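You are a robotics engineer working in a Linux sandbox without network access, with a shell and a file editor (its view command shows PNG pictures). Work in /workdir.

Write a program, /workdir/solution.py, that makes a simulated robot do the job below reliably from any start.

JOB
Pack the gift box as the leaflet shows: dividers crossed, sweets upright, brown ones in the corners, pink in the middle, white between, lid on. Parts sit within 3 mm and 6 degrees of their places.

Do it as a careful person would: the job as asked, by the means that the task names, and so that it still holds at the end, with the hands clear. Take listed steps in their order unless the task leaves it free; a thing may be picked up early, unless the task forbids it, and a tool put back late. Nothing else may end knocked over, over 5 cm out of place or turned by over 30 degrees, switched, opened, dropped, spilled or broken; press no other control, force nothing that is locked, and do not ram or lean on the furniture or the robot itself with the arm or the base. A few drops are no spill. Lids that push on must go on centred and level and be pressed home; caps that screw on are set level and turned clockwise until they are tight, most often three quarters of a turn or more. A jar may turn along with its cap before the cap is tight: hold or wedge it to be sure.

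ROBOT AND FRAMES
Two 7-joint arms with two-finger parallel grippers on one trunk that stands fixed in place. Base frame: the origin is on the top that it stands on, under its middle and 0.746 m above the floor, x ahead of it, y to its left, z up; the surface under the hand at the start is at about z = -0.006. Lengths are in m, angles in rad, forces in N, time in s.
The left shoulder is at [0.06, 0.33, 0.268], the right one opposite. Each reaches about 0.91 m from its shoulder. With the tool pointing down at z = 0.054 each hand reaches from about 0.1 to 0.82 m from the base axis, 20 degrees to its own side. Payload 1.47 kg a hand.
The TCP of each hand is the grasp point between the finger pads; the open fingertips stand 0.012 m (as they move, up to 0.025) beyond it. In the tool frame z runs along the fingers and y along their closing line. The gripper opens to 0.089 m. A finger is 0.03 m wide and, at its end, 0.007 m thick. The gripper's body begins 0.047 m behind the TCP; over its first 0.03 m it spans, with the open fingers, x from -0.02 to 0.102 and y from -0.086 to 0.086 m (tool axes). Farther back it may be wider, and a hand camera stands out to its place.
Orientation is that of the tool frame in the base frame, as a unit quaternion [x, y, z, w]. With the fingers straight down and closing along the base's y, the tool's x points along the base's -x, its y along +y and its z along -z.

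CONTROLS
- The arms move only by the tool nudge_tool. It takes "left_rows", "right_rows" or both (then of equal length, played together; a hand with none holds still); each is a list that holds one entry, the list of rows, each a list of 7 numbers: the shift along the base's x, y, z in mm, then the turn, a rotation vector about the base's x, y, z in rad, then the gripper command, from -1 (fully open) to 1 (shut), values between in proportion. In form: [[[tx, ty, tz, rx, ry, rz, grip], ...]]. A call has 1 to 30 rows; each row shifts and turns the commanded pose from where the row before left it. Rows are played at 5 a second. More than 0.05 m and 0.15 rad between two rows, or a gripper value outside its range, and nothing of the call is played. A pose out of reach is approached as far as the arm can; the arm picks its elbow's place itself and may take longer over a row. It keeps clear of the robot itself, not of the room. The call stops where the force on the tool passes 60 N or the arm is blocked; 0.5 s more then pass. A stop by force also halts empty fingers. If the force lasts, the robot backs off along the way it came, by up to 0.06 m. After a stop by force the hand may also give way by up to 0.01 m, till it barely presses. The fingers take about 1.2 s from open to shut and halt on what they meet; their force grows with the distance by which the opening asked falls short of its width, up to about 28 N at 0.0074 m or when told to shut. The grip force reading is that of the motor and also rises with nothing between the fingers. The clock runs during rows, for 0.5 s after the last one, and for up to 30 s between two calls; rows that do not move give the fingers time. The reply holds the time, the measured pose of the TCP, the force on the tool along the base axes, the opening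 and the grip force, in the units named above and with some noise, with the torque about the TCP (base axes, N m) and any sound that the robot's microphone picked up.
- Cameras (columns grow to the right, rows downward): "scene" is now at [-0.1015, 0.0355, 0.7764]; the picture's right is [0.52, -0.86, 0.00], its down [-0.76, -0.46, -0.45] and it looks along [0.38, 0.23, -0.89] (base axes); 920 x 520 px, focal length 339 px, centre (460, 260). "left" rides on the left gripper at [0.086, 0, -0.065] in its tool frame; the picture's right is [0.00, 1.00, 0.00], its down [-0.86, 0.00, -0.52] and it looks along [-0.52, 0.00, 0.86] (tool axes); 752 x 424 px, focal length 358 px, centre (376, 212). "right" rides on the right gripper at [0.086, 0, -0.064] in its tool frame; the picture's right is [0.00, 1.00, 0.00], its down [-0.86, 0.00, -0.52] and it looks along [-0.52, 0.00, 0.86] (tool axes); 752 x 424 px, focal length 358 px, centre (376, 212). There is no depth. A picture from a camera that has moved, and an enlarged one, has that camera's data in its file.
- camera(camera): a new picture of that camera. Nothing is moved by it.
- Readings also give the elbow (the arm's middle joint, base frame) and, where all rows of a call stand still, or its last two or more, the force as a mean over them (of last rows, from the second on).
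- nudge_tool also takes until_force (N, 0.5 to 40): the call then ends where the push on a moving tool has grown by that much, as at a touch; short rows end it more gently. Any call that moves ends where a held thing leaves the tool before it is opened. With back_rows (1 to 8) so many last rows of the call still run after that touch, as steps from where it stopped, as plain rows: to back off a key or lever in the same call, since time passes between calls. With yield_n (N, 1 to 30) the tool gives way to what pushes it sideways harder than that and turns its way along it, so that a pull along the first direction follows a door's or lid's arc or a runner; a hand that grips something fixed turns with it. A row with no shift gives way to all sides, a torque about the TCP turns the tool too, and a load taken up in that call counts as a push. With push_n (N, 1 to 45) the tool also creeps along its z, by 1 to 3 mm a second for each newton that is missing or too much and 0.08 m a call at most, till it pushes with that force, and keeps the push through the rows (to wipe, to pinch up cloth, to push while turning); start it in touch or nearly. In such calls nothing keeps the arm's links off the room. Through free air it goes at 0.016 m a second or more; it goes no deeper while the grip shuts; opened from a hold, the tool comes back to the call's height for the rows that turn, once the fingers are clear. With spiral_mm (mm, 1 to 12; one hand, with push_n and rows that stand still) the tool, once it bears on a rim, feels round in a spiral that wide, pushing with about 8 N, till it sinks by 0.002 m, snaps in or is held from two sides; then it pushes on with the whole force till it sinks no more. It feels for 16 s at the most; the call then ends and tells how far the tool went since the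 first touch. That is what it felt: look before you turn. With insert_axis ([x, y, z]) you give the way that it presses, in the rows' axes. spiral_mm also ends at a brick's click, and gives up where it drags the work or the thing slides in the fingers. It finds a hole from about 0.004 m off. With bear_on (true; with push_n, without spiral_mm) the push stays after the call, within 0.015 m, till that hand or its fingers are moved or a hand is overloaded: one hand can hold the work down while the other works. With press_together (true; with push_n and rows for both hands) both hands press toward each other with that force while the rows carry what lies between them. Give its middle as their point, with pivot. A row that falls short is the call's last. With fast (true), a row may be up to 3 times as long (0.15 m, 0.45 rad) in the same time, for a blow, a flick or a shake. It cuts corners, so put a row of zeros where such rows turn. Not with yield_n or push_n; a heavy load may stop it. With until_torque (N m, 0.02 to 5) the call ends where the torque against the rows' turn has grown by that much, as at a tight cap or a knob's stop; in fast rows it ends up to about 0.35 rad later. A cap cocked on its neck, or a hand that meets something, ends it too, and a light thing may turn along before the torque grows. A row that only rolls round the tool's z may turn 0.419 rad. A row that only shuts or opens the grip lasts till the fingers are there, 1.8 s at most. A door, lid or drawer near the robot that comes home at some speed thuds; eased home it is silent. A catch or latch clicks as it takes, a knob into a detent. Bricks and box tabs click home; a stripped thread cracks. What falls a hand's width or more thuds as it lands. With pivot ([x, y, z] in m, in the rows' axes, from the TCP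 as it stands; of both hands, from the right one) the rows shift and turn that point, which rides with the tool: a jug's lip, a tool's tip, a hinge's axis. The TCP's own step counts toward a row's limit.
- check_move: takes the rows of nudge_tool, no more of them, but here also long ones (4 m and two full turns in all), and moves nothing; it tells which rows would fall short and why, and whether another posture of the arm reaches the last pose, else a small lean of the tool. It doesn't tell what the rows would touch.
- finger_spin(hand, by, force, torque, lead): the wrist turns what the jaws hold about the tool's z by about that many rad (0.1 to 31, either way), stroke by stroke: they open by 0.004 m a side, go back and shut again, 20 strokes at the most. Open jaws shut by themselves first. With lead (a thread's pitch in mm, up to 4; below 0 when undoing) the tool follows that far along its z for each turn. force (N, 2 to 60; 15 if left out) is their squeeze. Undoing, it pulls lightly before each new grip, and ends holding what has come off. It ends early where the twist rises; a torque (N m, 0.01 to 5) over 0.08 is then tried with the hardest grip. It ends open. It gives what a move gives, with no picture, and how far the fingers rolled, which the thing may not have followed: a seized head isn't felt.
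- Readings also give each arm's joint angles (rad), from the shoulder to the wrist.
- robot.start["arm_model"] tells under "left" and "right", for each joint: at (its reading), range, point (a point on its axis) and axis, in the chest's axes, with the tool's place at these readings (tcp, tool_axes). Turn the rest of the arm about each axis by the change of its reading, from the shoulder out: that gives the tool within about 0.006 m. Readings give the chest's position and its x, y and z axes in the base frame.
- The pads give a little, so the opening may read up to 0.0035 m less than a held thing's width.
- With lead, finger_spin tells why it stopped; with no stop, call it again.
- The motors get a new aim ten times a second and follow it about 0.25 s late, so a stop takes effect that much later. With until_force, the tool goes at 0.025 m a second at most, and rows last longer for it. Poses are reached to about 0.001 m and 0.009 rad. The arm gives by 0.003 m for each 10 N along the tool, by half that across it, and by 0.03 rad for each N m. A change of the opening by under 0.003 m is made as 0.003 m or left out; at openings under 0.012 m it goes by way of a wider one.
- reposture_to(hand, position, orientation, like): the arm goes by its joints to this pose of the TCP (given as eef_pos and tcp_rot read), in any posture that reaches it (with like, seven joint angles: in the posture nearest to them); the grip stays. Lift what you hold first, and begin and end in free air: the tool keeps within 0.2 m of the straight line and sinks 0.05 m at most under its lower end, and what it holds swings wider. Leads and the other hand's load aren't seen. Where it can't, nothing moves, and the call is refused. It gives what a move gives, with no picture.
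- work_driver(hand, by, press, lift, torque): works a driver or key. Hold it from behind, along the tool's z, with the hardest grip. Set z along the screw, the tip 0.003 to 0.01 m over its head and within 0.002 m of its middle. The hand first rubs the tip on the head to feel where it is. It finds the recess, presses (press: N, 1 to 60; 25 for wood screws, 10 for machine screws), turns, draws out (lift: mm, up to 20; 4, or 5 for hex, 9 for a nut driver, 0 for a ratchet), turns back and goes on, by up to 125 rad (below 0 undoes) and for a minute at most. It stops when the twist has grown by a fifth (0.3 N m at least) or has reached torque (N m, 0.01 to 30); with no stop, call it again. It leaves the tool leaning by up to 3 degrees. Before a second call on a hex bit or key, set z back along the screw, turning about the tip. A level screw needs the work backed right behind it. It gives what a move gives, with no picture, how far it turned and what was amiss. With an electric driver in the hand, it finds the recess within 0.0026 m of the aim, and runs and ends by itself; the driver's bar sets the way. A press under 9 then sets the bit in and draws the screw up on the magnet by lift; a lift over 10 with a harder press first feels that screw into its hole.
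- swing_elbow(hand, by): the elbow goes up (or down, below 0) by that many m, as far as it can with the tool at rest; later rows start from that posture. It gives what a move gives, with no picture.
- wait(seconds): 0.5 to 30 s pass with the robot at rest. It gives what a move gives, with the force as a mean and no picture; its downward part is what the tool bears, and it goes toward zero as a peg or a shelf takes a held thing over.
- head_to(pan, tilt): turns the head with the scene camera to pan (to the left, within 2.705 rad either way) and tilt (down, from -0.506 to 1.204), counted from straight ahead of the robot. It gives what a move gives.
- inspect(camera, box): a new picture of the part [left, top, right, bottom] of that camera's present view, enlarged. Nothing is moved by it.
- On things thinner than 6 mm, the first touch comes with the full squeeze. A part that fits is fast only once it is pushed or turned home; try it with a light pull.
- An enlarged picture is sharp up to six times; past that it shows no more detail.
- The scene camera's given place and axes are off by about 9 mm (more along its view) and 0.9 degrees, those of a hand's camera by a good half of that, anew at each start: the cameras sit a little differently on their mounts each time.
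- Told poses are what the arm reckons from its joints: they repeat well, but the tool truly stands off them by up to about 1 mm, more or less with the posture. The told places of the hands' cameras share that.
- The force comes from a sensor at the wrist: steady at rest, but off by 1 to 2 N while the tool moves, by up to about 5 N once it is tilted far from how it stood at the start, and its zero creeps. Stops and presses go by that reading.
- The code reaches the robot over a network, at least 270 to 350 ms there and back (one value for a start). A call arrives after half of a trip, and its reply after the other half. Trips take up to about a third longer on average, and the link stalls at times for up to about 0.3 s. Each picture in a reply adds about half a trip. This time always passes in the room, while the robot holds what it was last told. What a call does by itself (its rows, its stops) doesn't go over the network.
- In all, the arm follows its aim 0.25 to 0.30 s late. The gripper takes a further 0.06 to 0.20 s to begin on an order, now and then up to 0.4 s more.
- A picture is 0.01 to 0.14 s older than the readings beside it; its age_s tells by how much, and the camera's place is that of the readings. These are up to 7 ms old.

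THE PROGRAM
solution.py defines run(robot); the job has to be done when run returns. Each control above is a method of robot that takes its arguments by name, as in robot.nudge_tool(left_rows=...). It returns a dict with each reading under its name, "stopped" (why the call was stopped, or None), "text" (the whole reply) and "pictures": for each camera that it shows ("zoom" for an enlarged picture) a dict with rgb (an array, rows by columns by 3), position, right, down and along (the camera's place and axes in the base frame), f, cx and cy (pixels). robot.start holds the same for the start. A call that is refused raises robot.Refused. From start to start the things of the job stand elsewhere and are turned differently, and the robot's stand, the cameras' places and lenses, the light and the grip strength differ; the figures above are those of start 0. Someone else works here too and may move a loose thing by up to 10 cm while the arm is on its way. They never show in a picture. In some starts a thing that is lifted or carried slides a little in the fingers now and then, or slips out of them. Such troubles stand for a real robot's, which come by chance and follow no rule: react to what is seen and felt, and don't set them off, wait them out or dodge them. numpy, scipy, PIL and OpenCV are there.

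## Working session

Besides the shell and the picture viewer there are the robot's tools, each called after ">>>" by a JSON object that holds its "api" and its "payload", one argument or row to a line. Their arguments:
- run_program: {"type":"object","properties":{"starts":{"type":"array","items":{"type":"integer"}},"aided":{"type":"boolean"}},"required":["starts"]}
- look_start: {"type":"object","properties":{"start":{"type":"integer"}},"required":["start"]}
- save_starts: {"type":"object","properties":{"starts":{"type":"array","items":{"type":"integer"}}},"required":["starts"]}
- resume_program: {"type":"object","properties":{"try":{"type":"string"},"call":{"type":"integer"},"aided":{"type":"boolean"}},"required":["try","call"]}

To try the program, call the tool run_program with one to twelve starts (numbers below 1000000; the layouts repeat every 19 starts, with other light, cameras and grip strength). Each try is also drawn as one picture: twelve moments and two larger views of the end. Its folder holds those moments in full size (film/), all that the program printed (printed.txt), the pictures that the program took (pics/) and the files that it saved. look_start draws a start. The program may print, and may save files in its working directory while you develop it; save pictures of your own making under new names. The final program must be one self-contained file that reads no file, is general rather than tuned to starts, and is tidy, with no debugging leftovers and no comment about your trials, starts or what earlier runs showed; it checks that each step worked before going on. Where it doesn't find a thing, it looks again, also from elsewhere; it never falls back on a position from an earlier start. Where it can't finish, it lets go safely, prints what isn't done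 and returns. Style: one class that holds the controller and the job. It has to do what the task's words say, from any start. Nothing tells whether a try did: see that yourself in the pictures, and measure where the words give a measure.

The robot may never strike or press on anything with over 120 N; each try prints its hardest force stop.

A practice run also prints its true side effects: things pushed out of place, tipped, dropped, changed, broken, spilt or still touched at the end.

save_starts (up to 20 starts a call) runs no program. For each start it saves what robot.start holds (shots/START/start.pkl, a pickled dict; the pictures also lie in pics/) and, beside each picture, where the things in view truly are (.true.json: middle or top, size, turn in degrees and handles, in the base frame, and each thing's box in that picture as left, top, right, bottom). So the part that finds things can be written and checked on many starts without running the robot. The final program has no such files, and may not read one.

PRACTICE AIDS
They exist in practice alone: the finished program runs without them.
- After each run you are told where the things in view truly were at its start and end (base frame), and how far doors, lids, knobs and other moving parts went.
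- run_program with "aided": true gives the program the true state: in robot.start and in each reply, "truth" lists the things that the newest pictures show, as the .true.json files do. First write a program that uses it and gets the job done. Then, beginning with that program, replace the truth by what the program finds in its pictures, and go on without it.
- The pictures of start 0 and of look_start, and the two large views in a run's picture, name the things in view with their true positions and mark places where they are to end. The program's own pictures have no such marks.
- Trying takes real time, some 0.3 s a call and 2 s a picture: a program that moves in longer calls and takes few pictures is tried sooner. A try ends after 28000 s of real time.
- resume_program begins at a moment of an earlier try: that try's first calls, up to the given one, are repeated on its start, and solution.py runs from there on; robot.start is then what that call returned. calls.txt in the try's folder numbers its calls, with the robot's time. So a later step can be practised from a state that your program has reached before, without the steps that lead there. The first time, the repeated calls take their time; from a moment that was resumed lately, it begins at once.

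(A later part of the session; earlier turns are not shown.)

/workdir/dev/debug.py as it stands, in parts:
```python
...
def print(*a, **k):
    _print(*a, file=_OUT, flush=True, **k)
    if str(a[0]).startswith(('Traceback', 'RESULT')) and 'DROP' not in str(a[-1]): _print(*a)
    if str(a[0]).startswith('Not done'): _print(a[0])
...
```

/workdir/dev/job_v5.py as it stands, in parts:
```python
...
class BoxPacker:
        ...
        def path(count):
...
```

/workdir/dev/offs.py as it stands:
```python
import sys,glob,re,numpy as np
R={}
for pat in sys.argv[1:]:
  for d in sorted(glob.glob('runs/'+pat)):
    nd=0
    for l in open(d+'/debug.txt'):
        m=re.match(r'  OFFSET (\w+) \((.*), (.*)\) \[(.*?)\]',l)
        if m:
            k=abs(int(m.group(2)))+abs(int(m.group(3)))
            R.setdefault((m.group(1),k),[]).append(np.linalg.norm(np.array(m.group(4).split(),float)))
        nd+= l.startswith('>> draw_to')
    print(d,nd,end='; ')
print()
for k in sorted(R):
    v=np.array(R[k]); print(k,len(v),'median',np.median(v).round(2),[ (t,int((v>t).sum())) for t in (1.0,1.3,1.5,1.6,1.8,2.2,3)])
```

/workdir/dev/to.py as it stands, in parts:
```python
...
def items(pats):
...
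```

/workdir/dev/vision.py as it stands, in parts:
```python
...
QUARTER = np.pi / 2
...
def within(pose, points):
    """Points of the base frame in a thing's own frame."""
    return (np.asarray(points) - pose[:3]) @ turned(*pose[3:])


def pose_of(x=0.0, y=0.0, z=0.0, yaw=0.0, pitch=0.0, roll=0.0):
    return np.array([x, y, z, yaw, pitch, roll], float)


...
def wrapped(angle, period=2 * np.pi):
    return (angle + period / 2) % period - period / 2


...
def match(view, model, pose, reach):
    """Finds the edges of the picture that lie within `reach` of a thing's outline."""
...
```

>>> {"api": "run_program", "payload": {
  "starts": [300,301,302,304,306,308,309,310,311,312,314,315],
  "aided": true
}}

```text
start 300: the program ran to its end; ended at 1301 s after 684 calls; force stops 0; side effects: none; picture: runs/084_start300/film.png
truly, at the start (base frame, m): gift box middle [0.285, 0.039, 0.012], turned -84.0 degrees; gold divider middle [0.147, 0.204, 0.009], turned -77.0 degrees; gold divider middle [0.191, 0.214, 0.009], turned -77.0 degrees; gold divider middle [0.235, 0.224, 0.009], turned -77.0 degrees; gold divider middle [0.279, 0.234, 0.009], turned -77.0 degrees; chocolate sweet middle [0.239, -0.139, 0.012], turned 132.0 degrees; chocolate sweet middle [0.225, -0.201, 0.012], turned 179.0 degrees; chocolate sweet middle [0.21, -0.263, 0.012], turned -134.0 degrees; chocolate sweet middle [0.301, -0.153, 0.012], turned -87.0 degrees; coconut sweet middle [0.287, -0.216, 0.012], turned -40.0 degrees; coconut sweet middle [0.272, -0.278, 0.012], turned 7.0 degrees; coconut sweet middle [0.364, -0.168, 0.012], turned 54.0 degrees; coconut sweet middle [0.349, -0.23, 0.012], turned 101.0 degrees; strawberry sweet middle [0.335,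 -0.292, 0.012], turned 148.0 degrees; gift box lid middle [0.284, 0.431, 0.013], turned 86.0 degrees; leaflet middle [0.559, 0.15, 0.125], turned -75.0 degrees
truly, at the end (base frame, m): gift box middle [0.284, 0.039, 0.012], turned -84.0 degrees; gold divider middle [0.26, 0.037, 0.007], turned -84.0 degrees; gold divider middle [0.308, 0.042, 0.007], turned -84.0 degrees; gold divider middle [0.282, 0.063, 0.007], turned -174.0 degrees; gold divider middle [0.287, 0.016, 0.007], turned 6.0 degrees; chocolate sweet middle [0.242, -0.013, 0.012], turned -65.0 degrees; coconut sweet middle [0.289, -0.009, 0.012], turned 28.0 degrees; coconut sweet middle [0.238, 0.034, 0.012], turned 139.0 degrees; gift box lid middle [0.283, 0.039, 0.037], turned 96.0 degrees; spiked wheel middle [0.254, -0.948, -0.001], turned -24.0 degrees
RESULT trouble pack_divider [3] call 165 the fingers met something
RESULT trouble pack_sweet [(1, 0)] call 278 the fingers closed on nothing

start 301: the program ran to its end; ended at 1184 s after 631 calls; force stops 0; side effects: none; picture: runs/084_start301/film.png
truly, at the start (base frame, m): gift box middle [0.265, 0.151, 0.012], turned -82.0 degrees; gold divider middle [0.157, 0.318, 0.009], turned -66.0 degrees; gold divider middle [0.198, 0.337, 0.009], turned -66.0 degrees; gold divider middle [0.239, 0.355, 0.009], turned -66.0 degrees; gold divider middle [0.28, 0.374, 0.009], turned -66.0 degrees; chocolate sweet middle [0.218, -0.052, 0.012], turned 122.0 degrees; chocolate sweet middle [0.194, -0.111, 0.012], turned 169.0 degrees; chocolate sweet middle [0.169, -0.17, 0.012], turned -144.0 degrees; chocolate sweet middle [0.277, -0.077, 0.012], turned -97.0 degrees; coconut sweet middle [0.253, -0.136,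 0.012], turned -50.0 degrees; coconut sweet middle [0.228, -0.195, 0.012], turned -3.0 degrees; coconut sweet middle [0.336, -0.101, 0.012], turned 44.0 degrees; coconut sweet middle [0.312, -0.16, 0.012], turned 91.0 degrees; strawberry sweet middle [0.287, -0.219, 0.012], turned 138.0 degrees; gift box lid middle [0.143, 0.551, 0.013], turned 85.0 degrees; leaflet middle [0.508, 0.122, 0.125], turned -83.0 degrees
truly, at the end (base frame, m): gift box middle [0.265, 0.152, 0.012], turned -81.0 degrees; gold divider middle [0.241, 0.148, 0.007], turned -81.0 degrees; gold divider middle [0.288, 0.156, 0.007], turned -81.0 degrees; gold divider middle [0.261, 0.176, 0.007], turned 9.0 degrees; chocolate sweet middle [0.211, 0.192, 0.012], turned 159.0 degrees; chocolate sweet middle [0.305, 0.206, 0.012], turned -89.0 degrees; coconut sweet middle [0.311, 0.16, 0.012], turned -38.0 degrees; coconut sweet middle [0.258, 0.2, 0.012], turned -23.0 degrees; coconut sweet middle [0.218, 0.144, 0.012], turned 54.0 degrees; strawberry sweet middle [0.265, 0.153, 0.012], turned 145.0 degrees; gift box lid middle [0.264, 0.152, 0.037], turned 99.0 degrees; slotted board middle [0.221, 0.346, 0.0], turned -65.0 degrees; spiked wheel middle [0.4, -0.861, -0.001], turned -15.0 degrees

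start 302: the program ran to its end; ended at 1213 s after 579 calls; force stops 0; side effects: none; picture: runs/084_start302/film.png
truly, at the start (base frame, m): gift box middle [0.231, 0.05, 0.013], turned -80.0 degrees; gold divider middle [0.171, 0.214, 0.01], turned -61.0 degrees; gold divider middle [0.21, 0.236, 0.01], turned -61.0 degrees; gold divider middle [0.249, 0.258, 0.01], turned -61.0 degrees; gold divider middle [0.288, 0.28, 0.01], turned -61.0 degrees; chocolate sweet middle [0.237, -0.123, 0.012], turned 130.0 degrees; chocolate sweet middle [0.221, -0.184, 0.012], turned 177.0 degrees; chocolate sweet middle [0.204, -0.246, 0.012], turned -136.0 degrees; chocolate sweet middle [0.299, -0.139, 0.012], turned -89.0 degrees; coconut sweet middle [0.282, -0.201, 0.012], turned -42.0 degrees; coconut sweet middle [0.266, -0.263, 0.012], turned 5.0 degrees; coconut sweet middle [0.361, -0.156, 0.012], turned 52.0 degrees; coconut sweet middle [0.344, -0.218, 0.012], turned 99.0 degrees; strawberry sweet middle [0.328, -0.279, 0.012], turned 146.0 degrees; gift box lid middle [0.384, 0.512, 0.013], turned -8.0 degrees; leaflet middle [0.562, 0.145, 0.125], turned -90.0 degrees
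truly, at the end (base frame, m): gift box middle [0.231, 0.05, 0.013], turned -80.0 degrees; gold divider middle [0.255, 0.055, 0.008], turned -80.0 degrees; gold divider middle [0.227, 0.074, 0.008], turned 10.0 degrees; chocolate sweet middle [0.27, 0.106, 0.012], turned -79.0 degrees; coconut sweet middle [0.223, 0.097, 0.012], turned -64.0 degrees; coconut sweet middle [0.279, 0.059, 0.012], turned 62.0 degrees; strawberry sweet middle [0.231, 0.05, 0.012], turned -175.0 degrees; gift box lid middle [0.23, 0.05, 0.037], turned 10.0 degrees; spiked wheel middle [0.307, -0.955, 0.0], turned -18.0 degrees; birthday candle middle [0.182, 1.011, 0.038], turned -86.0 degrees; sugar rose middle [0.062, 1.004, 0.022], turned 124.0 degrees
RESULT trouble pack_divider [3] call 169 the fingers met something

start 304: the program ran to its end; ended at 1012 s after 526 calls; force stops 0; side effects: none; picture: runs/084_start304/film.png
truly, at the start (base frame, m): gift box middle [0.38, 0.161, 0.014], turned -93.0 degrees; gold divider middle [0.285, 0.313, 0.011], turned -55.0 degrees; gold divider middle [0.322, 0.339, 0.011], turned -55.0 degrees; gold divider middle [0.359, 0.365, 0.011], turned -55.0 degrees; gold divider middle [0.395, 0.391, 0.011], turned -55.0 degrees; chocolate sweet middle [0.15, -0.044, 0.014], turned 161.0 degrees; chocolate sweet middle [0.167, -0.105, 0.014], turned -152.0 degrees; chocolate sweet middle [0.185, -0.167, 0.014], turned -105.0 degrees; chocolate sweet middle [0.211, -0.026, 0.014], turned -58.0 degrees; coconut sweet middle [0.229, -0.088, 0.014], turned -11.0 degrees; coconut sweet middle [0.246, -0.15, 0.014], turned 36.0 degrees; coconut sweet middle [0.273, -0.009, 0.014], turned 83.0 degrees; coconut sweet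 middle [0.29, -0.071, 0.014], turned 130.0 degrees; strawberry sweet middle [0.308, -0.132, 0.014], turned 177.0 degrees; gift box lid middle [0.291, 0.576, 0.015], turned 93.0 degrees; leaflet middle [0.602, 0.008, 0.127], turned -83.0 degrees
truly, at the end (base frame, m): gift box middle [0.381, 0.161, 0.014], turned -93.0 degrees; gold divider middle [0.357, 0.162, 0.009], turned -93.0 degrees; gold divider middle [0.405, 0.16, 0.009], turned -93.0 degrees; gold divider middle [0.382, 0.184, 0.009], turned -3.0 degrees; gold divider middle [0.38, 0.136, 0.009], turned -3.0 degrees; chocolate sweet middle [0.432, 0.206, 0.014], turned -152.0 degrees; chocolate sweet middle [0.336, 0.212, 0.014], turned -176.0 degrees; coconut sweet middle [0.383, 0.209, 0.014], turned 43.0 degrees; coconut sweet middle [0.429, 0.159, 0.014], turned 37.0 degrees; strawberry sweet middle [0.381, 0.162, 0.014], turned 170.0 degrees; gift box lid middle [0.381, 0.16, 0.039], turned 88.0 degrees; spiked wheel middle [0.32, -0.868, 0.001], turned -22.0 degrees; slotted board middle [0.34, 0.352, 0.002], turned -55.0 degrees

start 306: the program ran to its end; ended at 1231 s after 626 calls; force stops 0; side effects: none; picture: runs/084_start306/film.png
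truly, at the start (base frame, m): gift box middle [0.273, 0.125, 0.015], turned -86.0 degrees; gold divider middle [0.183, 0.309, 0.012], turned -78.0 degrees; gold divider middle [0.227, 0.318, 0.012], turned -78.0 degrees; gold divider middle [0.271, 0.328, 0.012], turned -78.0 degrees; gold divider middle [0.315, 0.338, 0.012], turned -78.0 degrees; chocolate sweet middle [0.229, -0.139, 0.015], turned -176.0 degrees; chocolate sweet middle [0.269, -0.189, 0.015], turned -129.0 degrees; chocolate sweet middle [0.31, -0.238, 0.015], turned -82.0 degrees; chocolate sweet middle [0.278, -0.099, 0.015], turned -35.0 degrees; coconut sweet middle [0.319, -0.148, 0.015], turned 12.0 degrees; coconut sweet middle [0.359, -0.198, 0.015], turned 59.0 degrees; coconut sweet middle [0.328, -0.058, 0.015], turned 106.0 degrees; coconut sweet middle [0.368, -0.108, 0.015], turned 153.0 degrees; strawberry sweet middle [0.409, -0.157, 0.015], turned -160.0 degrees; gift box lid middle [0.114, 0.485, 0.016], turned -2.0 degrees; leaflet middle [0.564, 0.249, 0.128], turned -82.0 degrees
truly, at the end (base frame, m): gift box middle [0.274, 0.126, 0.015], turned -86.0 degrees; gold divider middle [0.251, 0.125, 0.01], turned -86.0 degrees; gold divider middle [0.299, 0.128, 0.01], turned -86.0 degrees; gold divider middle [0.273, 0.15, 0.01], turned 4.0 degrees; chocolate sweet middle [0.319, 0.177, 0.015], turned -127.0 degrees; coconut sweet middle [0.272, 0.173, 0.015], turned -73.0 degrees; coconut sweet middle [0.323, 0.129, 0.015], turned 157.0 degrees; strawberry sweet middle [0.275, 0.125, 0.015], turned -157.0 degrees; gift box lid middle [0.275, 0.126, 0.04], turned 4.0 degrees; spiked wheel middle [0.356, -0.876, 0.002], turned -16.0 degrees; slotted board middle [0.25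, 0.323, 0.003], turned -78.0 degrees
RESULT trouble pack_divider [2] call 121 it is not where it was seen

start 308: the program ran to its end; ended at 1113 s after 597 calls; force stops 0; side effects: none; picture: runs/084_start308/film.png
truly, at the start (base frame, m): gift box middle [0.355, 0.027, 0.011], turned -81.0 degrees; gold divider middle [0.211, 0.264, 0.008], turned -105.0 degrees; gold divider middle [0.255, 0.252, 0.008], turned -105.0 degrees; gold divider middle [0.298, 0.24, 0.008], turned -105.0 degrees; gold divider middle [0.341, 0.228, 0.008], turned -105.0 degrees; chocolate sweet middle [0.206, -0.134, 0.011], turned 146.0 degrees; chocolate sweet middle [0.207, -0.198, 0.011], turned -167.0 degrees; chocolate sweet middle [0.208, -0.262, 0.011], turned -120.0 degrees; chocolate sweet middle [0.27, -0.134, 0.011], turned -73.0 degrees; coconut sweet middle [0.271, -0.198, 0.011], turned -26.0 degrees; coconut sweet middle [0.272, -0.262, 0.011], turned 21.0 degrees; coconut sweet middle [0.334, -0.133, 0.011], turned 68.0 degrees; coconut sweet middle [0.335, -0.197, 0.011], turned 115.0 degrees; strawberry sweet middle [0.336, -0.261, 0.011], turned 162.0 degrees; gift box lid middle [0.374, 0.439, 0.011], turned -89.0 degrees; steel sweet tray middle [0.271, -0.198, -0.005], turned -89.0 degrees
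truly, at the end (base frame, m): gift box middle [0.355, 0.028, 0.011], turned -81.0 degrees; gold divider middle [0.332, 0.024, 0.006], turned -81.0 degrees; gold divider middle [0.379, 0.032, 0.006], turned -81.0 degrees; gold divider middle [0.352, 0.052, 0.006], turned -171.0 degrees; chocolate sweet middle [0.393, 0.083, 0.011], turned -110.0 degrees; chocolate sweet middle [0.301, 0.068, 0.011], turned -81.0 degrees; coconut sweet middle [0.403, 0.035, 0.011], turned 15.0 degrees; coconut sweet middle [0.348, 0.076, 0.011], turned 50.0 degrees; coconut sweet middle [0.307, 0.021, 0.011], turned 149.0 degrees; strawberry sweet middle [0.355, 0.028, 0.011], turned -157.0 degrees; gift box lid middle [0.355, 0.027, 0.035], turned -171.0 degrees; spiked wheel middle [0.347, -0.949, -0.002], turned -21.0 degrees

start 309: the program ran to its end; ended at 1160 s after 614 calls; force stops 0; side effects: none; picture: runs/084_start309/film.png
truly, at the start (base frame, m): gift box middle [0.308, 0.05, 0.019], turned -94.0 degrees; gold divider middle [0.34, 0.218, 0.016], turned -70.0 degrees; gold divider middle [0.382, 0.233, 0.016], turned -70.0 degrees; gold divider middle [0.424, 0.249, 0.016], turned -70.0 degrees; gold divider middle [0.466, 0.264, 0.016], turned -70.0 degrees; chocolate sweet middle [0.199, -0.195, 0.019], turned 159.0 degrees; chocolate sweet middle [0.215, -0.257, 0.019], turned -154.0 degrees; chocolate sweet middle [0.23, -0.319, 0.019], turned -107.0 degrees; chocolate sweet middle [0.261, -0.179, 0.019], turned -60.0 degrees; coconut sweet middle [0.277, -0.241, 0.019], turned -13.0 degrees; coconut sweet middle [0.292, -0.303, 0.019], turned 34.0 degrees; coconut sweet middle [0.323, -0.164, 0.019], turned 81.0 degrees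; coconut sweet middle [0.339, -0.226, 0.019], turned 128.0 degrees; strawberry sweet middle [0.354, -0.288, 0.019], turned 175.0 degrees; gift box lid middle [0.463, 0.485, 0.02], turned -20.0 degrees; leaflet middle [0.578, -0.094, 0.132], turned -89.0 degrees
truly, at the end (base frame, m): gift box middle [0.309, 0.05, 0.019], turned -93.0 degrees; gold divider middle [0.286, 0.051, 0.014], turned -93.0 degrees; gold divider middle [0.334, 0.049, 0.014], turned -93.0 degrees; gold divider middle [0.311, 0.074, 0.014], turned -3.0 degrees; chocolate sweet middle [0.36, 0.095, 0.019], turned -157.0 degrees; coconut sweet middle [0.312, 0.098, 0.019], turned -18.0 degrees; coconut sweet middle [0.358, 0.048, 0.019], turned 126.0 degrees; strawberry sweet middle [0.31, 0.05, 0.019], turned -158.0 degrees; gift box lid middle [0.309, 0.05, 0.044], turned -3.0 degrees; spiked wheel middle [0.196, -0.952, 0.006], turned -27.0 degrees

start 310: the program ran to its end; ended at 1569 s after 724 calls; force stops 0; side effects: none; picture: runs/084_start310/film.png
truly, at the start (base frame, m): gift box middle [0.271, 0.011, 0.019], turned -106.0 degrees; gold divider middle [0.191, 0.21, 0.016], turned -93.0 degrees; gold divider middle [0.236, 0.208, 0.016], turned -93.0 degrees; gold divider middle [0.281, 0.205, 0.016], turned -93.0 degrees; gold divider middle [0.326, 0.202, 0.016], turned -93.0 degrees; chocolate sweet middle [0.19, -0.175, 0.019], turned 148.0 degrees; chocolate sweet middle [0.194, -0.239, 0.019], turned -165.0 degrees; chocolate sweet middle [0.197, -0.303, 0.019], turned -118.0 degrees; chocolate sweet middle [0.254, -0.172, 0.019], turned -71.0 degrees; coconut sweet middle [0.258, -0.235, 0.019], turned -24.0 degrees; coconut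 sweet middle [0.261, -0.299, 0.019], turned 23.0 degrees; coconut sweet middle [0.318, -0.168, 0.019], turned 70.0 degrees; coconut sweet middle [0.322, -0.232, 0.019], turned 117.0 degrees; strawberry sweet middle [0.325, -0.296, 0.019], turned 164.0 degrees; gift box lid middle [0.325, 0.459, 0.02], turned -175.0 degrees; leaflet middle [0.553, -0.078, 0.132], turned -83.0 degrees
truly, at the end (base frame, m): gift box middle [0.206, -0.026, 0.019], turned -105.0 degrees; gold divider middle [0.183, -0.02, 0.014], turned -105.0 degrees; gold divider middle [0.229, -0.032, 0.014], turned -105.0 degrees; gold divider middle [0.213, -0.003, 0.014], turned -15.0 degrees; chocolate sweet middle [0.265, 0.008, 0.019], turned -136.0 degrees; chocolate sweet middle [0.172, 0.033, 0.019], turned 123.0 degrees; coconut sweet middle [0.252, -0.038, 0.019], turned 7.0 degrees; coconut sweet middle [0.161, -0.013, 0.019], turned 54.0 degrees; coconut sweet middle [0.218, 0.02, 0.019], turned 42.0 degrees; strawberry sweet middle [0.206, -0.026, 0.019], turned -179.0 degrees; gift box lid middle [0.205, -0.027, 0.044], turned -105.0 degrees; spiked wheel middle [0.345, -0.979, 0.006], turned -18.0 degrees
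RESULT trouble calibrate ['right'] call 15 the box moved
RESULT trouble pack_sweet [(-1, 0)] call 327 it does not stand in its cell

start 311: the program ran to its end; ended at 1076 s after 551 calls; force stops 0; side effects: none; picture: runs/084_start311/film.png
truly, at the start (base frame, m): gift box middle [0.276, 0.042, 0.015], turned -93.0 degrees; gold divider middle [0.129, 0.207, 0.012], turned -87.0 degrees; gold divider middle [0.174, 0.21, 0.012], turned -87.0 degrees; gold divider middle [0.219, 0.213, 0.012], turned -87.0 degrees; gold divider middle [0.264, 0.215, 0.012], turned -87.0 degrees; chocolate sweet middle [0.291, -0.117, 0.015], turned 135.0 degrees; chocolate sweet middle [0.281, -0.18, 0.015], turned -178.0 degrees; chocolate sweet middle [0.27, -0.243, 0.015], turned -131.0 degrees; chocolate sweet middle [0.355, -0.128, 0.015], turned -84.0 degrees; coconut sweet middle [0.344, -0.191, 0.015], turned -37.0 degrees; coconut sweet middle [0.333, -0.254, 0.015], turned 10.0 degrees; coconut sweet middle [0.418, -0.138, 0.015], turned 57.0 degrees; coconut sweet middle [0.407, -0.202, 0.015], turned 104.0 degrees; strawberry sweet middle [0.396, -0.265, 0.015], turned 151.0 degrees; gift box lid middle [0.308, 0.442, 0.016], turned 39.0 degrees; leaflet middle [0.578, 0.069, 0.128], turned -83.0 degrees
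truly, at the end (base frame, m): gift box middle [0.276, 0.042, 0.015], turned -94.0 degrees; gold divider middle [0.251, 0.044, 0.01], turned -94.0 degrees; gold divider middle [0.299, 0.041, 0.01], turned -94.0 degrees; gold divider middle [0.277, 0.066, 0.01], turned -4.0 degrees; gold divider middle [0.274, 0.018, 0.01], turned -4.0 degrees; chocolate sweet middle [0.326, 0.088, 0.015], turned 175.0 degrees; coconut sweet middle [0.279, 0.09, 0.015], turned 12.0 degrees; coconut sweet middle [0.324, 0.04, 0.015], turned 83.0 degrees; strawberry sweet middle [0.276, 0.042, 0.015], turned 179.0 degrees; gift box lid middle [0.276, 0.042, 0.04], turned 86.0 degrees; spiked wheel middle [0.382, -0.932, 0.002], turned -16.0 degrees
RESULT trouble pack_sweet [(0, 1)] call 226 it is not where it was seen

start 312: the program ran to its end; ended at 1061 s after 516 calls; force stops 0; side effects: none; picture: runs/084_start312/film.png
truly, at the start (base frame, m): gift box middle [0.31, 0.015, 0.014], turned -123.0 degrees; gold divider middle [0.198, 0.238, 0.011], turned -100.0 degrees; gold divider middle [0.242, 0.23, 0.011], turned -100.0 degrees; gold divider middle [0.286, 0.222, 0.011], turned -100.0 degrees; gold divider middle [0.331, 0.214, 0.011], turned -100.0 degrees; chocolate sweet middle [0.225, -0.159, 0.014], turned 130.0 degrees; chocolate sweet middle [0.209, -0.221, 0.014], turned 177.0 degrees; chocolate sweet middle [0.193, -0.283, 0.014], turned -136.0 degrees; chocolate sweet middle [0.287, -0.176, 0.014], turned -89.0 degrees; coconut sweet middle [0.271, -0.237, 0.014], turned -42.0 degrees; coconut sweet middle [0.255, -0.299, 0.014], turned 5.0 degrees; coconut sweet middle [0.349, -0.192, 0.014], turned 52.0 degrees; coconut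 sweet middle [0.333, -0.254, 0.014], turned 99.0 degrees; strawberry sweet middle [0.317, -0.316, 0.014], turned 146.0 degrees; gift box lid middle [0.273, 0.494, 0.015], turned 88.0 degrees; leaflet middle [0.528, -0.09, 0.127], turned -94.0 degrees
truly, at the end (base frame, m): gift box middle [0.311, 0.015, 0.014], turned -124.0 degrees; gold divider middle [0.29, 0.029, 0.009], turned -123.0 degrees; gold divider middle [0.331, 0.002, 0.009], turned -124.0 degrees; gold divider middle [0.324, 0.035, 0.009], turned -34.0 degrees; gold divider middle [0.297, -0.005, 0.009], turned -34.0 degrees; chocolate sweet middle [0.377, 0.028, 0.014], turned -93.0 degrees; coconut sweet middle [0.35, -0.012, 0.014], turned 3.0 degrees; coconut sweet middle [0.337, 0.056, 0.014], turned 110.0 degrees; strawberry sweet middle [0.311, 0.014, 0.014], turned 169.0 degrees; gift box lid middle [0.311, 0.015, 0.039], turned 147.0 degrees; sugar rose middle [0.201, 0.994, 0.024], turned 115.0 degrees; spiked wheel middle [0.139, -0.978, 0.001], turned -27.0 degrees

start 314: the program ran to its end; ended at 1237 s after 643 calls; force stops 0; side effects: none; picture: runs/084_start314/film.png
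truly, at the start (base frame, m): gift box middle [0.35, 0.005, 0.014], turned -83.0 degrees; gold divider middle [0.127, 0.187, 0.011], turned -90.0 degrees; gold divider middle [0.172, 0.187, 0.011], turned -90.0 degrees; gold divider middle [0.217, 0.187, 0.011], turned -90.0 degrees; gold divider middle [0.262, 0.186, 0.011], turned -90.0 degrees; chocolate sweet middle [0.269, -0.158, 0.013], turned 125.0 degrees; chocolate sweet middle [0.248, -0.218, 0.013], turned 172.0 degrees; chocolate sweet middle [0.227, -0.278, 0.013], turned -141.0 degrees; chocolate sweet middle [0.33, -0.179, 0.013], turned -94.0 degrees; coconut sweet middle [0.308, -0.239, 0.013], turned -47.0 degrees; coconut sweet middle [0.287, -0.3, 0.013], turned 0.0 degrees; coconut sweet middle [0.39, -0.2, 0.013], turned 47.0 degrees; coconut sweet middle [0.369, -0.261, 0.013], turned 94.0 degrees; strawberry sweet middle [0.347, -0.321, 0.013], turned 141.0 degrees; gift box lid middle [0.261, 0.41, 0.014], turned -179.0 degrees; leaflet middle [0.584, -0.036, 0.126], turned -92.0 degrees
truly, at the end (base frame, m): gift box middle [0.35, 0.005, 0.014], turned -83.0 degrees; gold divider middle [0.327, 0.002, 0.009], turned -83.0 degrees; gold divider middle [0.374, 0.008, 0.009], turned -83.0 degrees; gold divider middle [0.348, 0.028, 0.009], turned -173.0 degrees; chocolate sweet middle [0.297, 0.046, 0.013], turned 164.0 degrees; chocolate sweet middle [0.393, 0.058, 0.013], turned -148.0 degrees; coconut sweet middle [0.398, 0.01, 0.013], turned -10.0 degrees; coconut sweet middle [0.304, -0.002, 0.013], turned 37.0 degrees; coconut sweet middle [0.344, 0.051, 0.013], turned 24.0 degrees; strawberry sweet middle [0.35, 0.005, 0.013], turned 86.0 degrees; gift box lid middle [0.35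, 0.004, 0.038], turned 97.0 degrees
RESULT trouble pack_sweet [(1, 0)] call 285 the fingers closed on nothing

start 315: the program ran to its end; ended at 948 s after 498 calls; force stops 0; side effects: none; picture: runs/084_start315/film.png
truly, at the start (base frame, m): gift box middle [0.401, 0.03, 0.012], turned -92.0 degrees; gold divider middle [0.28, 0.204, 0.009], turned -85.0 degrees; gold divider middle [0.325, 0.208, 0.009], turned -85.0 degrees; gold divider middle [0.369, 0.212, 0.009], turned -85.0 degrees; gold divider middle [0.414, 0.216, 0.009], turned -85.0 degrees; chocolate sweet middle [0.203, -0.156, 0.011], turned 157.0 degrees; chocolate sweet middle [0.216, -0.218, 0.011], turned -156.0 degrees; chocolate sweet middle [0.23, -0.281, 0.011], turned -109.0 degrees; chocolate sweet middle [0.265, -0.142, 0.011], turned -62.0 degrees; coconut sweet middle [0.279, -0.205, 0.011], turned -15.0 degrees; coconut sweet middle [0.292, -0.267, 0.011], turned 32.0 degrees; coconut sweet middle [0.328, -0.129, 0.011], turned 79.0 degrees; coconut sweet middle [0.341, -0.191, 0.011], turned 126.0 degrees; strawberry sweet middle [0.355, -0.254, 0.011], turned 173.0 degrees; gift box lid middle [0.428, 0.399, 0.012], turned 169.0 degrees; slotted board middle [0.347, 0.21, -0.001], turned -85.0 degrees
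truly, at the end (base frame, m): gift box middle [0.402, 0.029, 0.012], turned -93.0 degrees; gold divider middle [0.378, 0.03, 0.007], turned -93.0 degrees; gold divider middle [0.426, 0.028, 0.007], turned -93.0 degrees; gold divider middle [0.402, 0.053, 0.007], turned -3.0 degrees; chocolate sweet middle [0.356, 0.079, 0.011], turned 142.0 degrees; chocolate sweet middle [0.451, 0.075, 0.011], turned -20.0 degrees; coconut sweet middle [0.45, 0.028, 0.011], turned 61.0 degrees; coconut sweet middle [0.404, 0.076, 0.011], turned 73.0 degrees; strawberry sweet middle [0.401, 0.03, 0.011], turned -162.0 degrees; gift box lid middle [0.402, 0.028, 0.036], turned 178.0 degrees; spiked wheel middle [0.398, -0.956, -0.001], turned -19.0 degrees
```

```bash
cd /workdir; cat > dev/allparts.py <<'E'
import sys,glob,pickle,numpy as np
sys.path.insert(0,'dev')
from vision import *
for d in sorted(glob.glob('runs/'+sys.argv[1])):
    L=pickle.load(open(d+'/log.pkl','rb'))
    last={}
    for e in L:
        T=e['truth'] or []
        b=[t for t in T if t['name']=='gift box']
        if not b or e['box'] is None: continue
        b=b[0]; yaw=e['box'][3]+wrapped(np.radians(b['yaw'])-e['box'][3],QUARTER)
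        if abs(yaw-e['box'][3])<.012: yaw=e['box'][3]
        bp=pose_of(*b['centre'],yaw)
        for t in T:
            p=within(bp,t['centre'])*1000
            if abs(p[:2]).max()>70 or t['name']=='gift box': continue
            step=48 if 'sweet' in t['name'] else 24
            k=(t['name'][:5],)+tuple(np.round(p[:2]/step).astype(int))
            last[k]=(np.hypot(*wrapped(p[:2],step)),t['tilt'])
    S=[v for k,v in last.items() if k[0] not in('gold ','gift ')]; D=[v for k,v in last.items() if k[0]=='gold ']
    print(d,'sweets',len(S),np.sort([v[0] for v in S])[-3:].round(1),'div',len(D),np.round(max(v[0] for v in D),1),'tilt',max(v[1] for v in last.values()),'lid',np.round(last.get(('gift ',0,0),(np.nan,))[0],1))
E
python dev/allparts.py '084_*'; python dev/offs.py '084_*' | head -1; for a in "300 165" "302 169" "310 327"; do set -- $a; grep -B12 -A3 "RESULT trouble.*call $2 " runs/084_start$1/debug.txt | cut -c1-200; echo; done
```

```text
runs/084_start300 sweets 9 [1.6 1.7 2.1] div 4 1.0 tilt 180 lid 1.0
runs/084_start301 sweets 9 [1.5 1.5 1.7] div 4 1.1 tilt 180 lid 1.0
runs/084_start302 sweets 9 [0.9 1.4 2. ] div 4 0.8 tilt 180 lid 1.0
runs/084_start304 sweets 9 [1.  1.  1.3] div 4 1.0 tilt 180 lid 1.0
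runs/084_start306 sweets 9 [1.6 1.7 2.7] div 4 1.1 tilt 180 lid 1.0
runs/084_start308 sweets 9 [1.3 1.5 1.8] div 4 1.1 tilt 180 lid 1.0
runs/084_start309 sweets 9 [1.1 1.4 1.6] div 4 1.0 tilt 180 lid 0.0
runs/084_start310 sweets 9 [1.2 1.4 1.8] div 4 0.7 tilt 180 lid 1.4
runs/084_start311 sweets 9 [1.3 1.3 1.5] div 4 1.1 tilt 180 lid 0.0
runs/084_start312 sweets 9 [1.1 1.1 1.6] div 4 1.2 tilt 180 lid 0.0
runs/084_start314 sweets 9 [1.5 1.7 2.1] div 4 1.2 tilt 180 lid 1.0
runs/084_start315 sweets 9 [1.2 1.4 1.9] div 4 1.4 tilt 180 lid 1.0
runs/084_start300 2; runs/084_start301 4; runs/084_start302 1; runs/084_start304 1; runs/084_start306 3; runs/084_start308 3; runs/084_start309 3; runs/084_start310 4; runs/084_start311 1; runs/084_start312 1; runs/084_start314 2; runs/084_start315 0; 
    settle [0.1, 0.1, 0.1, 0.0, 0.2, -0.1] jaw 40.7/0.0
   touch call 153 [0.2, -0.3, 6.1] [0.3, 0.2, 0.4] [-0.04, -0.01, 0.01]
   TRUTH divi 0.5 z4; divi 0.5 z4; divi@[0.234, 0.224, 0.009] t180!; divi 0.5 z4 t180
>> pack_divider [3] call 153 t 312.4
>> take_from_rack [False] call 153 t 312.4
  plan left [236.1, 240.3, 9.1, -77.9, 0.0, 0.0] [0.0, 0.0, -7.0, 0.0, 0.0, 0.0] [0.0, 24.0, 15.0, 0.0, 0.0, 0.0]
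   look 27 call 158 left approach
  plan left [233.9, 224.1, 9.1, -77.9, 0.0, 0.0] [0.0, 0.0, -7.0, 0.0, 0.0, 0.0] [0.0, 24.0, 15.0, 0.0, 0.0, 0.0]
   look 28 call 161 left approach
>> take [0] call 161 t 326.9
    settle [-0.3, -0.3, 0.2, -0.2, -0.1, 0.1] jaw 20.0/0.0
   touch call 165 [0.1, -0.2, 15.3] [0.0, 0.2, 0.0] [-0.03, -0.01, 0.0]
RESULT trouble pack_divider [3] call 165 the fingers met something
>> recover [] call 165 t 339.5
   TRUTH divi 0.5 z4; divi 0.5 z4; divi@[0.234, 0.224, 0.009] t180!; divi 0.5 z4 t180
>> pack_divider [3] call 166 t 341.8

   TRUTH divi 0.4 z4; divi 0.4 z4; divi@[0.249, 0.258, 0.01] t180!; divi 0.4 z4 t180
>> pack_divider [3] call 153 t 345.9
>> take_from_rack [False] call 153 t 345.9
  plan left [255.9, 262.4, 9.9, -60.8, 0.0, 0.0] [0.0, 0.0, -7.0, 0.0, 0.0, 0.0] [0.0, 24.0, 15.0, 0.0, 0.0, 0.0]
   look 27 call 158 left approach
  plan left [242.4, 271.5, 9.9, -60.9, 0.0, 0.0] [0.0, 0.0, -7.0, 0.0, 0.0, 0.0] [0.0, 24.0, 15.0, 0.0, 0.0, 0.0]
   look 28 call 161 left approach
  plan left [249.9, 258.0, 9.9, -61.0, 0.0, 0.0] [0.0, 0.0, -7.0, 0.0, 0.0, 0.0] [0.0, 24.0, 15.0, 0.0, 0.0, 0.0]
   look 29 call 164 left approach
>> take [0] call 164 t 364.8
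    settle [0.3, -0.1, 0.4, -0.3, -0.2, 0.3] jaw 20.0/0.1
   touch call 169 [0.2, -0.3, 21.1] [0.2, -0.2, 0.3] [0.03, 0.03, 0.0]
RESULT trouble pack_divider [3] call 169 the fingers met something
>> recover [] call 169 t 380.5
   TRUTH divi 0.4 z4; divi 0.4 z4; divi@[0.249, 0.258, 0.01] t180!; divi 0.4 z4 t180
>> pack_divider [3] call 170 t 382.6

    jaw 35.0 -> 35.3/0.1
    jaw 24.5 -> 24.5/0.4
    jaw 32.0 -> 32.5/0.1
   look 62 call 319 left pack_sweet
    fit measure_box BOX [206.9, -25.7, -0.8, -15.2, 0.0, 0.0] d [-0.1, 0.2, 0.3, -0.0, 0.0, 0.0] 0.72
  OFFSET pack_sweet (-1, 0) [ 1.6 -1.5] hand [ 1.6 -1.5]
>> centre_sweet [(-1, 0)] call 319 t 697.6
   look 63 call 322 left look_at
   look 64 call 323 left examine
   look 65 call 326 left look_at
   look 66 call 327 left examine
  examined None ('coco', [0.161, -0.015, 0.019], 0)
RESULT trouble pack_sweet [(-1, 0)] call 327 it does not stand in its cell
>> recover [] call 327 t 707.8
   TRUTH divi 0.8 z4; divi 0.3 z4; divi 0.8 z4 t180; divi 0.3 z4 t180; coco 0.6 z4; coco 2.0 z4; coco 0.6 z4; stra 0.0 z4
>> check_sweets [] call 327 t 707.8
```

```bash
cd /workdir && grep -E "^ *16[2-6]\b" runs/084_start300/calls.txt | cut -c1-420; echo; grep -A14 "RESULT trouble.*call 165 " runs/084_start300/debug.txt | cut -c1-160|tail -11; echo; grep -A16 "RESULT trouble.*call 169 " runs/084_start302/debug.txt | cut -c1-160|tail -13; ls runs/084_start300 runs/084_start300/film | head -40
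```

```text
162 330.1 s nudge_tool
163 333.9 s nudge_tool
164 336.7 s nudge_tool
165 339.5 s nudge_tool
166 341.8 s nudge_tool

>> take_from_rack [False] call 166 t 341.8
   look 29 call 169 scene sightings
   look 30 call 171 left sightings
  plan left [233.6, 223.7, 9.1, 102.0, 0.0, 0.0] [-48.0, 0.0, 0.0, 0.0, 0.0, 0.0] [0.0, 24.0, 15.0, 0.0, 0.0, 0.0]
   look 31 call 174 left approach
  plan left [234.0, 225.1, 9.1, 102.1, 0.0, 0.0] [-48.0, 0.0, 0.0, 0.0, 0.0, 0.0] [0.0, 24.0, 15.0, 0.0, 0.0, 0.0]
   look 32 call 177 left approach
>> take [0] call 177 t 371.2
    settle [0.0, -0.3, 0.5, 0.0, 0.1, -0.1] jaw 19.6/0.1
    jaw 0.0 -> 2.2/24.6
   look 33 call 185 left pack_divider

>> take_from_rack [False] call 170 t 382.6
   look 30 call 173 scene sightings
   look 31 call 175 left sightings
  plan left [249.2, 257.7, 9.9, -60.7, 0.0, 0.0] [48.0, 0.0, 0.0, 0.0, 0.0, 0.0] [0.0, 24.0, 15.0, 0.0, 0.0, 0.0]
   look 32 call 178 left approach
  plan left [249.8, 258.2, 9.9, -60.9, 0.0, 0.0] [48.0, 0.0, 0.0, 0.0, 0.0, 0.0] [0.0, 24.0, 15.0, 0.0, 0.0, 0.0]
   look 33 call 181 left approach
>> take [0] call 181 t 417.6
    settle [-0.3, -0.5, 0.7, 0.1, 0.1, -0.2] jaw 19.6/0.2
    jaw 0.0 -> 2.4/24.0
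   look 34 call 189 left pack_divider
    fit pack_divider DIV [-48.7, 0.2, -0.1, 0.1, -0.1, 0.0] d [-0.0, 0.2, 0.0, 0.1, 0.0, 0.0] 0.64
>> line_up [] call 189 t 433.0
runs/084_start300:
calls.txt
debug.txt
film
film.png
log.pkl
pics
printed.txt
solution.py

runs/084_start300/film:
00_0s.png
01_40s.png
02_97s.png
03_142s.png
04_196s.png
05_308s.png
06_426s.png
07_659s.png
08_776s.png
09_911s.png
10_1126s.png
11_1301s.png
```

```bash
cd /workdir && cat > dev/touches.py <<'E'
import sys,glob,re,numpy as np
R={}
for pat in sys.argv[1:]:
  for d in sorted(glob.glob('runs/'+pat)):
    cur=None
    for l in open(d+'/debug.txt'):
        if l.startswith('>> '): cur=l.split()[1]
        m=re.match(r'   touch call (\d+) \[(.*?)\]',l)
        if m: R.setdefault(cur,[]).append((float(m.group(2).split(',')[2]),d[-3:],int(m.group(1))))
for k,v in R.items():
    z=np.array([x[0] for x in v]); print(k,len(z),'median',np.median(z))
    print('   ',[x for x in v if abs(x[0]-np.median(z))>3 or k in('take','calibrate','line_up')][:70] if k!='press_lid' else '')
E
python dev/touches.py '070_*' '082_*' '084_*' | tr -d "'" | cut -c1-1500
```

```text
lower_in 250 median 5.5
    [(26.8, 192, 134), (13.1, 192, 220), (26.1, 195, 161), (26.8, 195, 165), (28.2, 195, 171), (27.5, 195, 177), (17.0, 197, 137), (8.6, 197, 142), (39.8, 197, 180), (24.3, 197, 186), (24.8, 197, 190), (24.8, 197, 196), (40.8, 198, 106), (40.5, 198, 109), (40.4, 198, 114), (40.5, 198, 120), (40.4, 198, 123), (40.9, 198, 129), (39.8, 198, 133), (39.7, 198, 139), (39.5, 198, 145), (39.4, 198, 149), (39.4, 198, 152), (38.8, 198, 156), (39.7, 198, 161), (38.9, 198, 164), (38.9, 198, 170), (38.7, 198, 173), (38.9, 198, 179), (38.8, 198, 182), (38.7, 198, 185), (13.1, 198, 405), (24.4, 199, 149), (24.8, 200, 92), (13.6, 200, 136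), (19.6, 202, 95), (25.1, 205, 53), (25.4, 205, 56), (24.8, 205, 100), (26.0, 206, 106), (13.3, 206, 151), (13.0, 206, 154), (24.3, 207, 99), (13.2, 207, 138), (25.3, 210, 53), (24.9, 210, 124), (25.6, 210, 161), (25.0, 210, 167), (26.1, 210, 170), (24.8, 210, 174), (25.3, 210, 177), (13.6, 215, 131), (24.7, 222, 88), (13.8, 222, 131), (25.6, 223, 130), (21.3, 223, 133), (13.5, 223, 172), (40.7, 227, 57), (13.2, 229, 129), (24.8, 231, 89), (25.4, 231, 92), (26.3, 231, 95), (25.1, 231, 98), (26.6, 231, 103), (13.6, 231, 141), (13.5, 231, 145), (13.7, 231, 151), (40.5, 237, 85), (25.3, 237, 91), (13.4, 237, 162)]
press_divider 158 median 6.1
    []
press_lid 77 median 16.9
    
draw_to_middle 14 median 2.45
    []
take 5 median 21.1
    [(15.1, 198, 239), (23.0, 209, 270), (23.6, 242, 80), (15.3, 300, 165), (21.1, 302, 169)]
```

```bash
cd /workdir && for a in "082_start242 80" "082_start209 270" "070_start198 239"; do set -- $a; grep -B6 "RESULT trouble.*call $2 " runs/$1/debug.txt | cut -c1-150; done; grep -n -B14 "touch call 106 " runs/070_start198/debug.txt | cut -c1-170; grep -h -B3 -E "touch call (57|85) " runs/082_start227/debug.txt runs/082_start237/debug.txt | cut -c1-150
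```

```text
   look 14 call 73 left approach
  plan left [164.6, 157.6, 9.9, 102.9, 0.0, 0.0] [0.0, 0.0, -7.0, 0.0, 0.0, 0.0] [-24.0, 0.0, 15.0, 90.0, 0.0, 0.0]
   look 15 call 76 left approach
>> take [0] call 76 t 172.2
    settle [-0.4, 0.2, 0.0, 0.0, -0.2, 0.1] jaw 20.0/0.0
   touch call 80 [0.3, 0.1, 23.6] [-0.1, -0.3, 0.2] [0.07, -0.01, 0.01]
RESULT trouble pack_divider [1] call 80 the fingers met something
   look 46 call 263 right approach
  plan right [271.8, -9.5, 14.7, 0.0, 0.0, 0.0] [-0.0, 0.0, -11.5, 0.0, 0.0, 0.0] [48.0, 0.0, 20.6, 0.0, 0.0, 0.0]
   look 47 call 266 right approach
>> take [] call 266 t 564.5
    settle [-0.1, -0.3, 0.2, -0.0, 0.3, -0.3] jaw 43.9/0.0
   touch call 270 [0.2, 0.4, 23.0] [0.1, 0.6, 0.9] [-0.11, -0.02, 0.0]
RESULT trouble pack_sweet [(1, 0)] call 270 the fingers met something
  strays [([195.6, 229.8, 22.4, -96.0, 26.8, 0.5], 0.84), ([316.8, 220.9, 33.3, -109.6, -11.5, 69.7], 0.77), ([263.1, 432.1, 63.1, -154.7, -19.8, -78.
>> pick_up_divider [] call 228 t 392.7
  plan left [195.6, 229.8, 22.4, 84.0, -26.8, -0.0] [-60.0, 0.0, -6.0, 0.0, 0.0, 0.0] [-24.0, 0.0, 15.0, 90.0, 0.0, 0.0]
>> take [] call 234 t 417.1
    settle [-0.7, -0.4, -0.1, 0.1, -0.0, -0.2] jaw 19.9/0.0
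   touch call 239 [-0.3, -0.3, 15.1] [-0.1, -0.3, 0.1] [0.07, -0.03, -0.02]
RESULT trouble pack_divider [1] call 239 the fingers met something
53-   look 15 call 84 right approach
54->> take [0] call 84 t 184.0
55-    settle [-0.1, -0.4, 0.6, 0.1, 0.2, 0.2] jaw 19.9/0.1
56-    jaw 0.0 -> 2.3/21.8
57-   look 16 call 92 right pack_divider
58-    fit pack_divider DIV [-4.1, 0.1, 0.8, 0.3, -14.5, 0.0] d [-0.4, 0.1, 0.0, 0.3, 0.0, 0.0] 0.53
59->> line_up [] call 92 t 198.8
60-   look 17 call 95 right line_up
61-    fit measure_box BOX [309.8, 13.9, -5.8, -33.4, 0.0, 0.0] d [-0.5, -1.0, -0.5, 0.0, 0.0, 0.0] 0.92
62-    settle [-0.1, 0.6, 0.7, 0.3, 0.1, 0.1] jaw 2.3/22.4
63-   look 18 call 100 right line_up
64-    fit measure_box BOX [310.1, 13.8, -5.6, -33.4, 0.0, 0.0] d [0.2, -0.0, -0.3, -0.0, 0.0, 0.0] 0.91
65-    settle [-0.2, 0.5, 0.2, 0.3, 0.1, 0.1] jaw 2.3/22.2
66->> lower_in ['right'] call 105 t 217.8
67:   touch call 106 [-0.1, -0.1, 40.8] [0.2, 0.6, 0.9] [-0.07, 0.05, -0.02]
    fit measure_box BOX [333.3, 46.8, -1.9, 14.3, 0.0, 0.0] d [-0.2, -0.1, 0.0, 0.0, 0.0, 0.0] 0.91
    settle [0.4, -0.3, 0.4, -0.0, -0.3, 0.0] jaw 2.3/24.2
>> lower_in ['left'] call 56 t 128.9
   touch call 57 [0.8, -0.5, 40.7] [0.2, 0.0, -0.8] [0.01, 0.03, -0.01]
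--
    fit measure_box BOX [305.1, 20.3, -6.5, 15.9, 0.0, 0.0] d [0.1, 0.3, -0.1, 0.0, 0.0, 0.0] 0.9
    settle [0.1, -0.2, -0.2, -0.0, -0.0, 0.2] jaw 2.5/24.2
>> lower_in ['left'] call 84 t 177.7
   touch call 85 [0.4, -0.8, 40.5] [0.5, -0.3, 0.9] [0.05, 0.06, 0.0]
```

```bash
cd /workdir && cat > solution.py <<'E'
def run(robot):
    r = robot.start
    g = 1 - 2 * 20 / 88.8
    def show(r):
        print(r["time_s"], r["left_eef_pos"], r["left_joint angles"], r["left_elbow"], r["left_ft_force"], (r.get("stopped") or "")[:150])
    show(r)
    z0 = r["left_eef_pos"][2]
    for _ in range(4):
        left = (r["left_eef_pos"][2] - z0 + 0.025) * 1000
        n = int(left / 2) + 1
        r = robot.nudge_tool(left_rows=[[[0, 0, -left / n, 0, 0, 0, g]] * n + [[0] * 6 + [g]] * 2], until_force=3)
        show(r)
        if not r["stopped"]:
            break
E
```

```text
(no output)
```

>>> {"api": "resume_program", "payload": {
  "try": "084_start300",
  "call": 164
}}

```text
start 300: the program ran to its end; ended at 341 s after 1 calls; force stops 0; side effects: none; picture: runs/085_start300/film.png
truly, at the start (base frame, m): gift box middle [0.285, 0.039, 0.012], turned -84.0 degrees; gold divider middle [0.147, 0.204, 0.009], turned -77.0 degrees; gold divider middle [0.191, 0.214, 0.009], turned -77.0 degrees; gold divider middle [0.235, 0.224, 0.009], turned -77.0 degrees; gold divider middle [0.279, 0.234, 0.009], turned -77.0 degrees; chocolate sweet middle [0.239, -0.139, 0.012], turned 132.0 degrees; chocolate sweet middle [0.225, -0.201, 0.012], turned 179.0 degrees; chocolate sweet middle [0.21, -0.263, 0.012], turned -134.0 degrees; chocolate sweet middle [0.301, -0.153, 0.012], turned -87.0 degrees; coconut sweet middle [0.287, -0.216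, 0.012], turned -40.0 degrees; coconut sweet middle [0.272, -0.278, 0.012], turned 7.0 degrees; coconut sweet middle [0.364, -0.168, 0.012], turned 54.0 degrees; coconut sweet middle [0.349, -0.23, 0.012], turned 101.0 degrees; strawberry sweet middle [0.335, -0.292, 0.012], turned 148.0 degrees; gift box lid middle [0.284, 0.431, 0.013], turned 86.0 degrees; leaflet middle [0.559, 0.15, 0.125], turned -75.0 degrees
truly, at the end (base frame, m): gift box middle [0.284, 0.04, 0.012], turned -84.0 degrees; gold divider middle [0.26, 0.037, 0.007], turned -84.0 degrees; gold divider middle [0.308, 0.042, 0.007], turned -84.0 degrees; gold divider middle [0.234, 0.224, 0.009], turned -78.0 degrees; gold divider middle [0.286, 0.016, 0.007], turned 6.0 degrees; chocolate sweet middle [0.239, -0.139, 0.012], turned 132.0 degrees; chocolate sweet middle [0.225, -0.201, 0.012], turned 179.0 degrees; chocolate sweet middle [0.21, -0.263, 0.012], turned -134.0 degrees; chocolate sweet middle [0.301, -0.153, 0.012], turned -87.0 degrees; coconut sweet middle [0.287, -0.216, 0.012], turned -40.0 degrees; coconut sweet middle [0.272, -0.278, 0.012], turned 7.0 degrees; coconut sweet middle [0.364, -0.168, 0.012], turned 54.0 degrees; coconut sweet middle [0.349, -0.23, 0.012], turned 101.0 degrees; strawberry sweet middle [0.335, -0.292, 0.012], turned 148.0 degrees; gift box lid middle [0.284, 0.431, 0.013], turned 86.0 degrees; slotted board middle [0.212, 0.22, 0.0], turned -78.0 degrees
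336.7 [0.2341, 0.2238, 0.0422] [0.309, -0.597, 0.415, 3.163, 0.431, 0.574, 2.07] [-0.065, 0.348, 0.537] [0.3, 0.2, 0.0] 
340.5 [0.2341, 0.2238, 0.0422] [0.309, -0.597, 0.415, 3.163, 0.431, 0.574, 2.07] [-0.065, 0.348, 0.537] [0.2, 0.1, 0.2]
```

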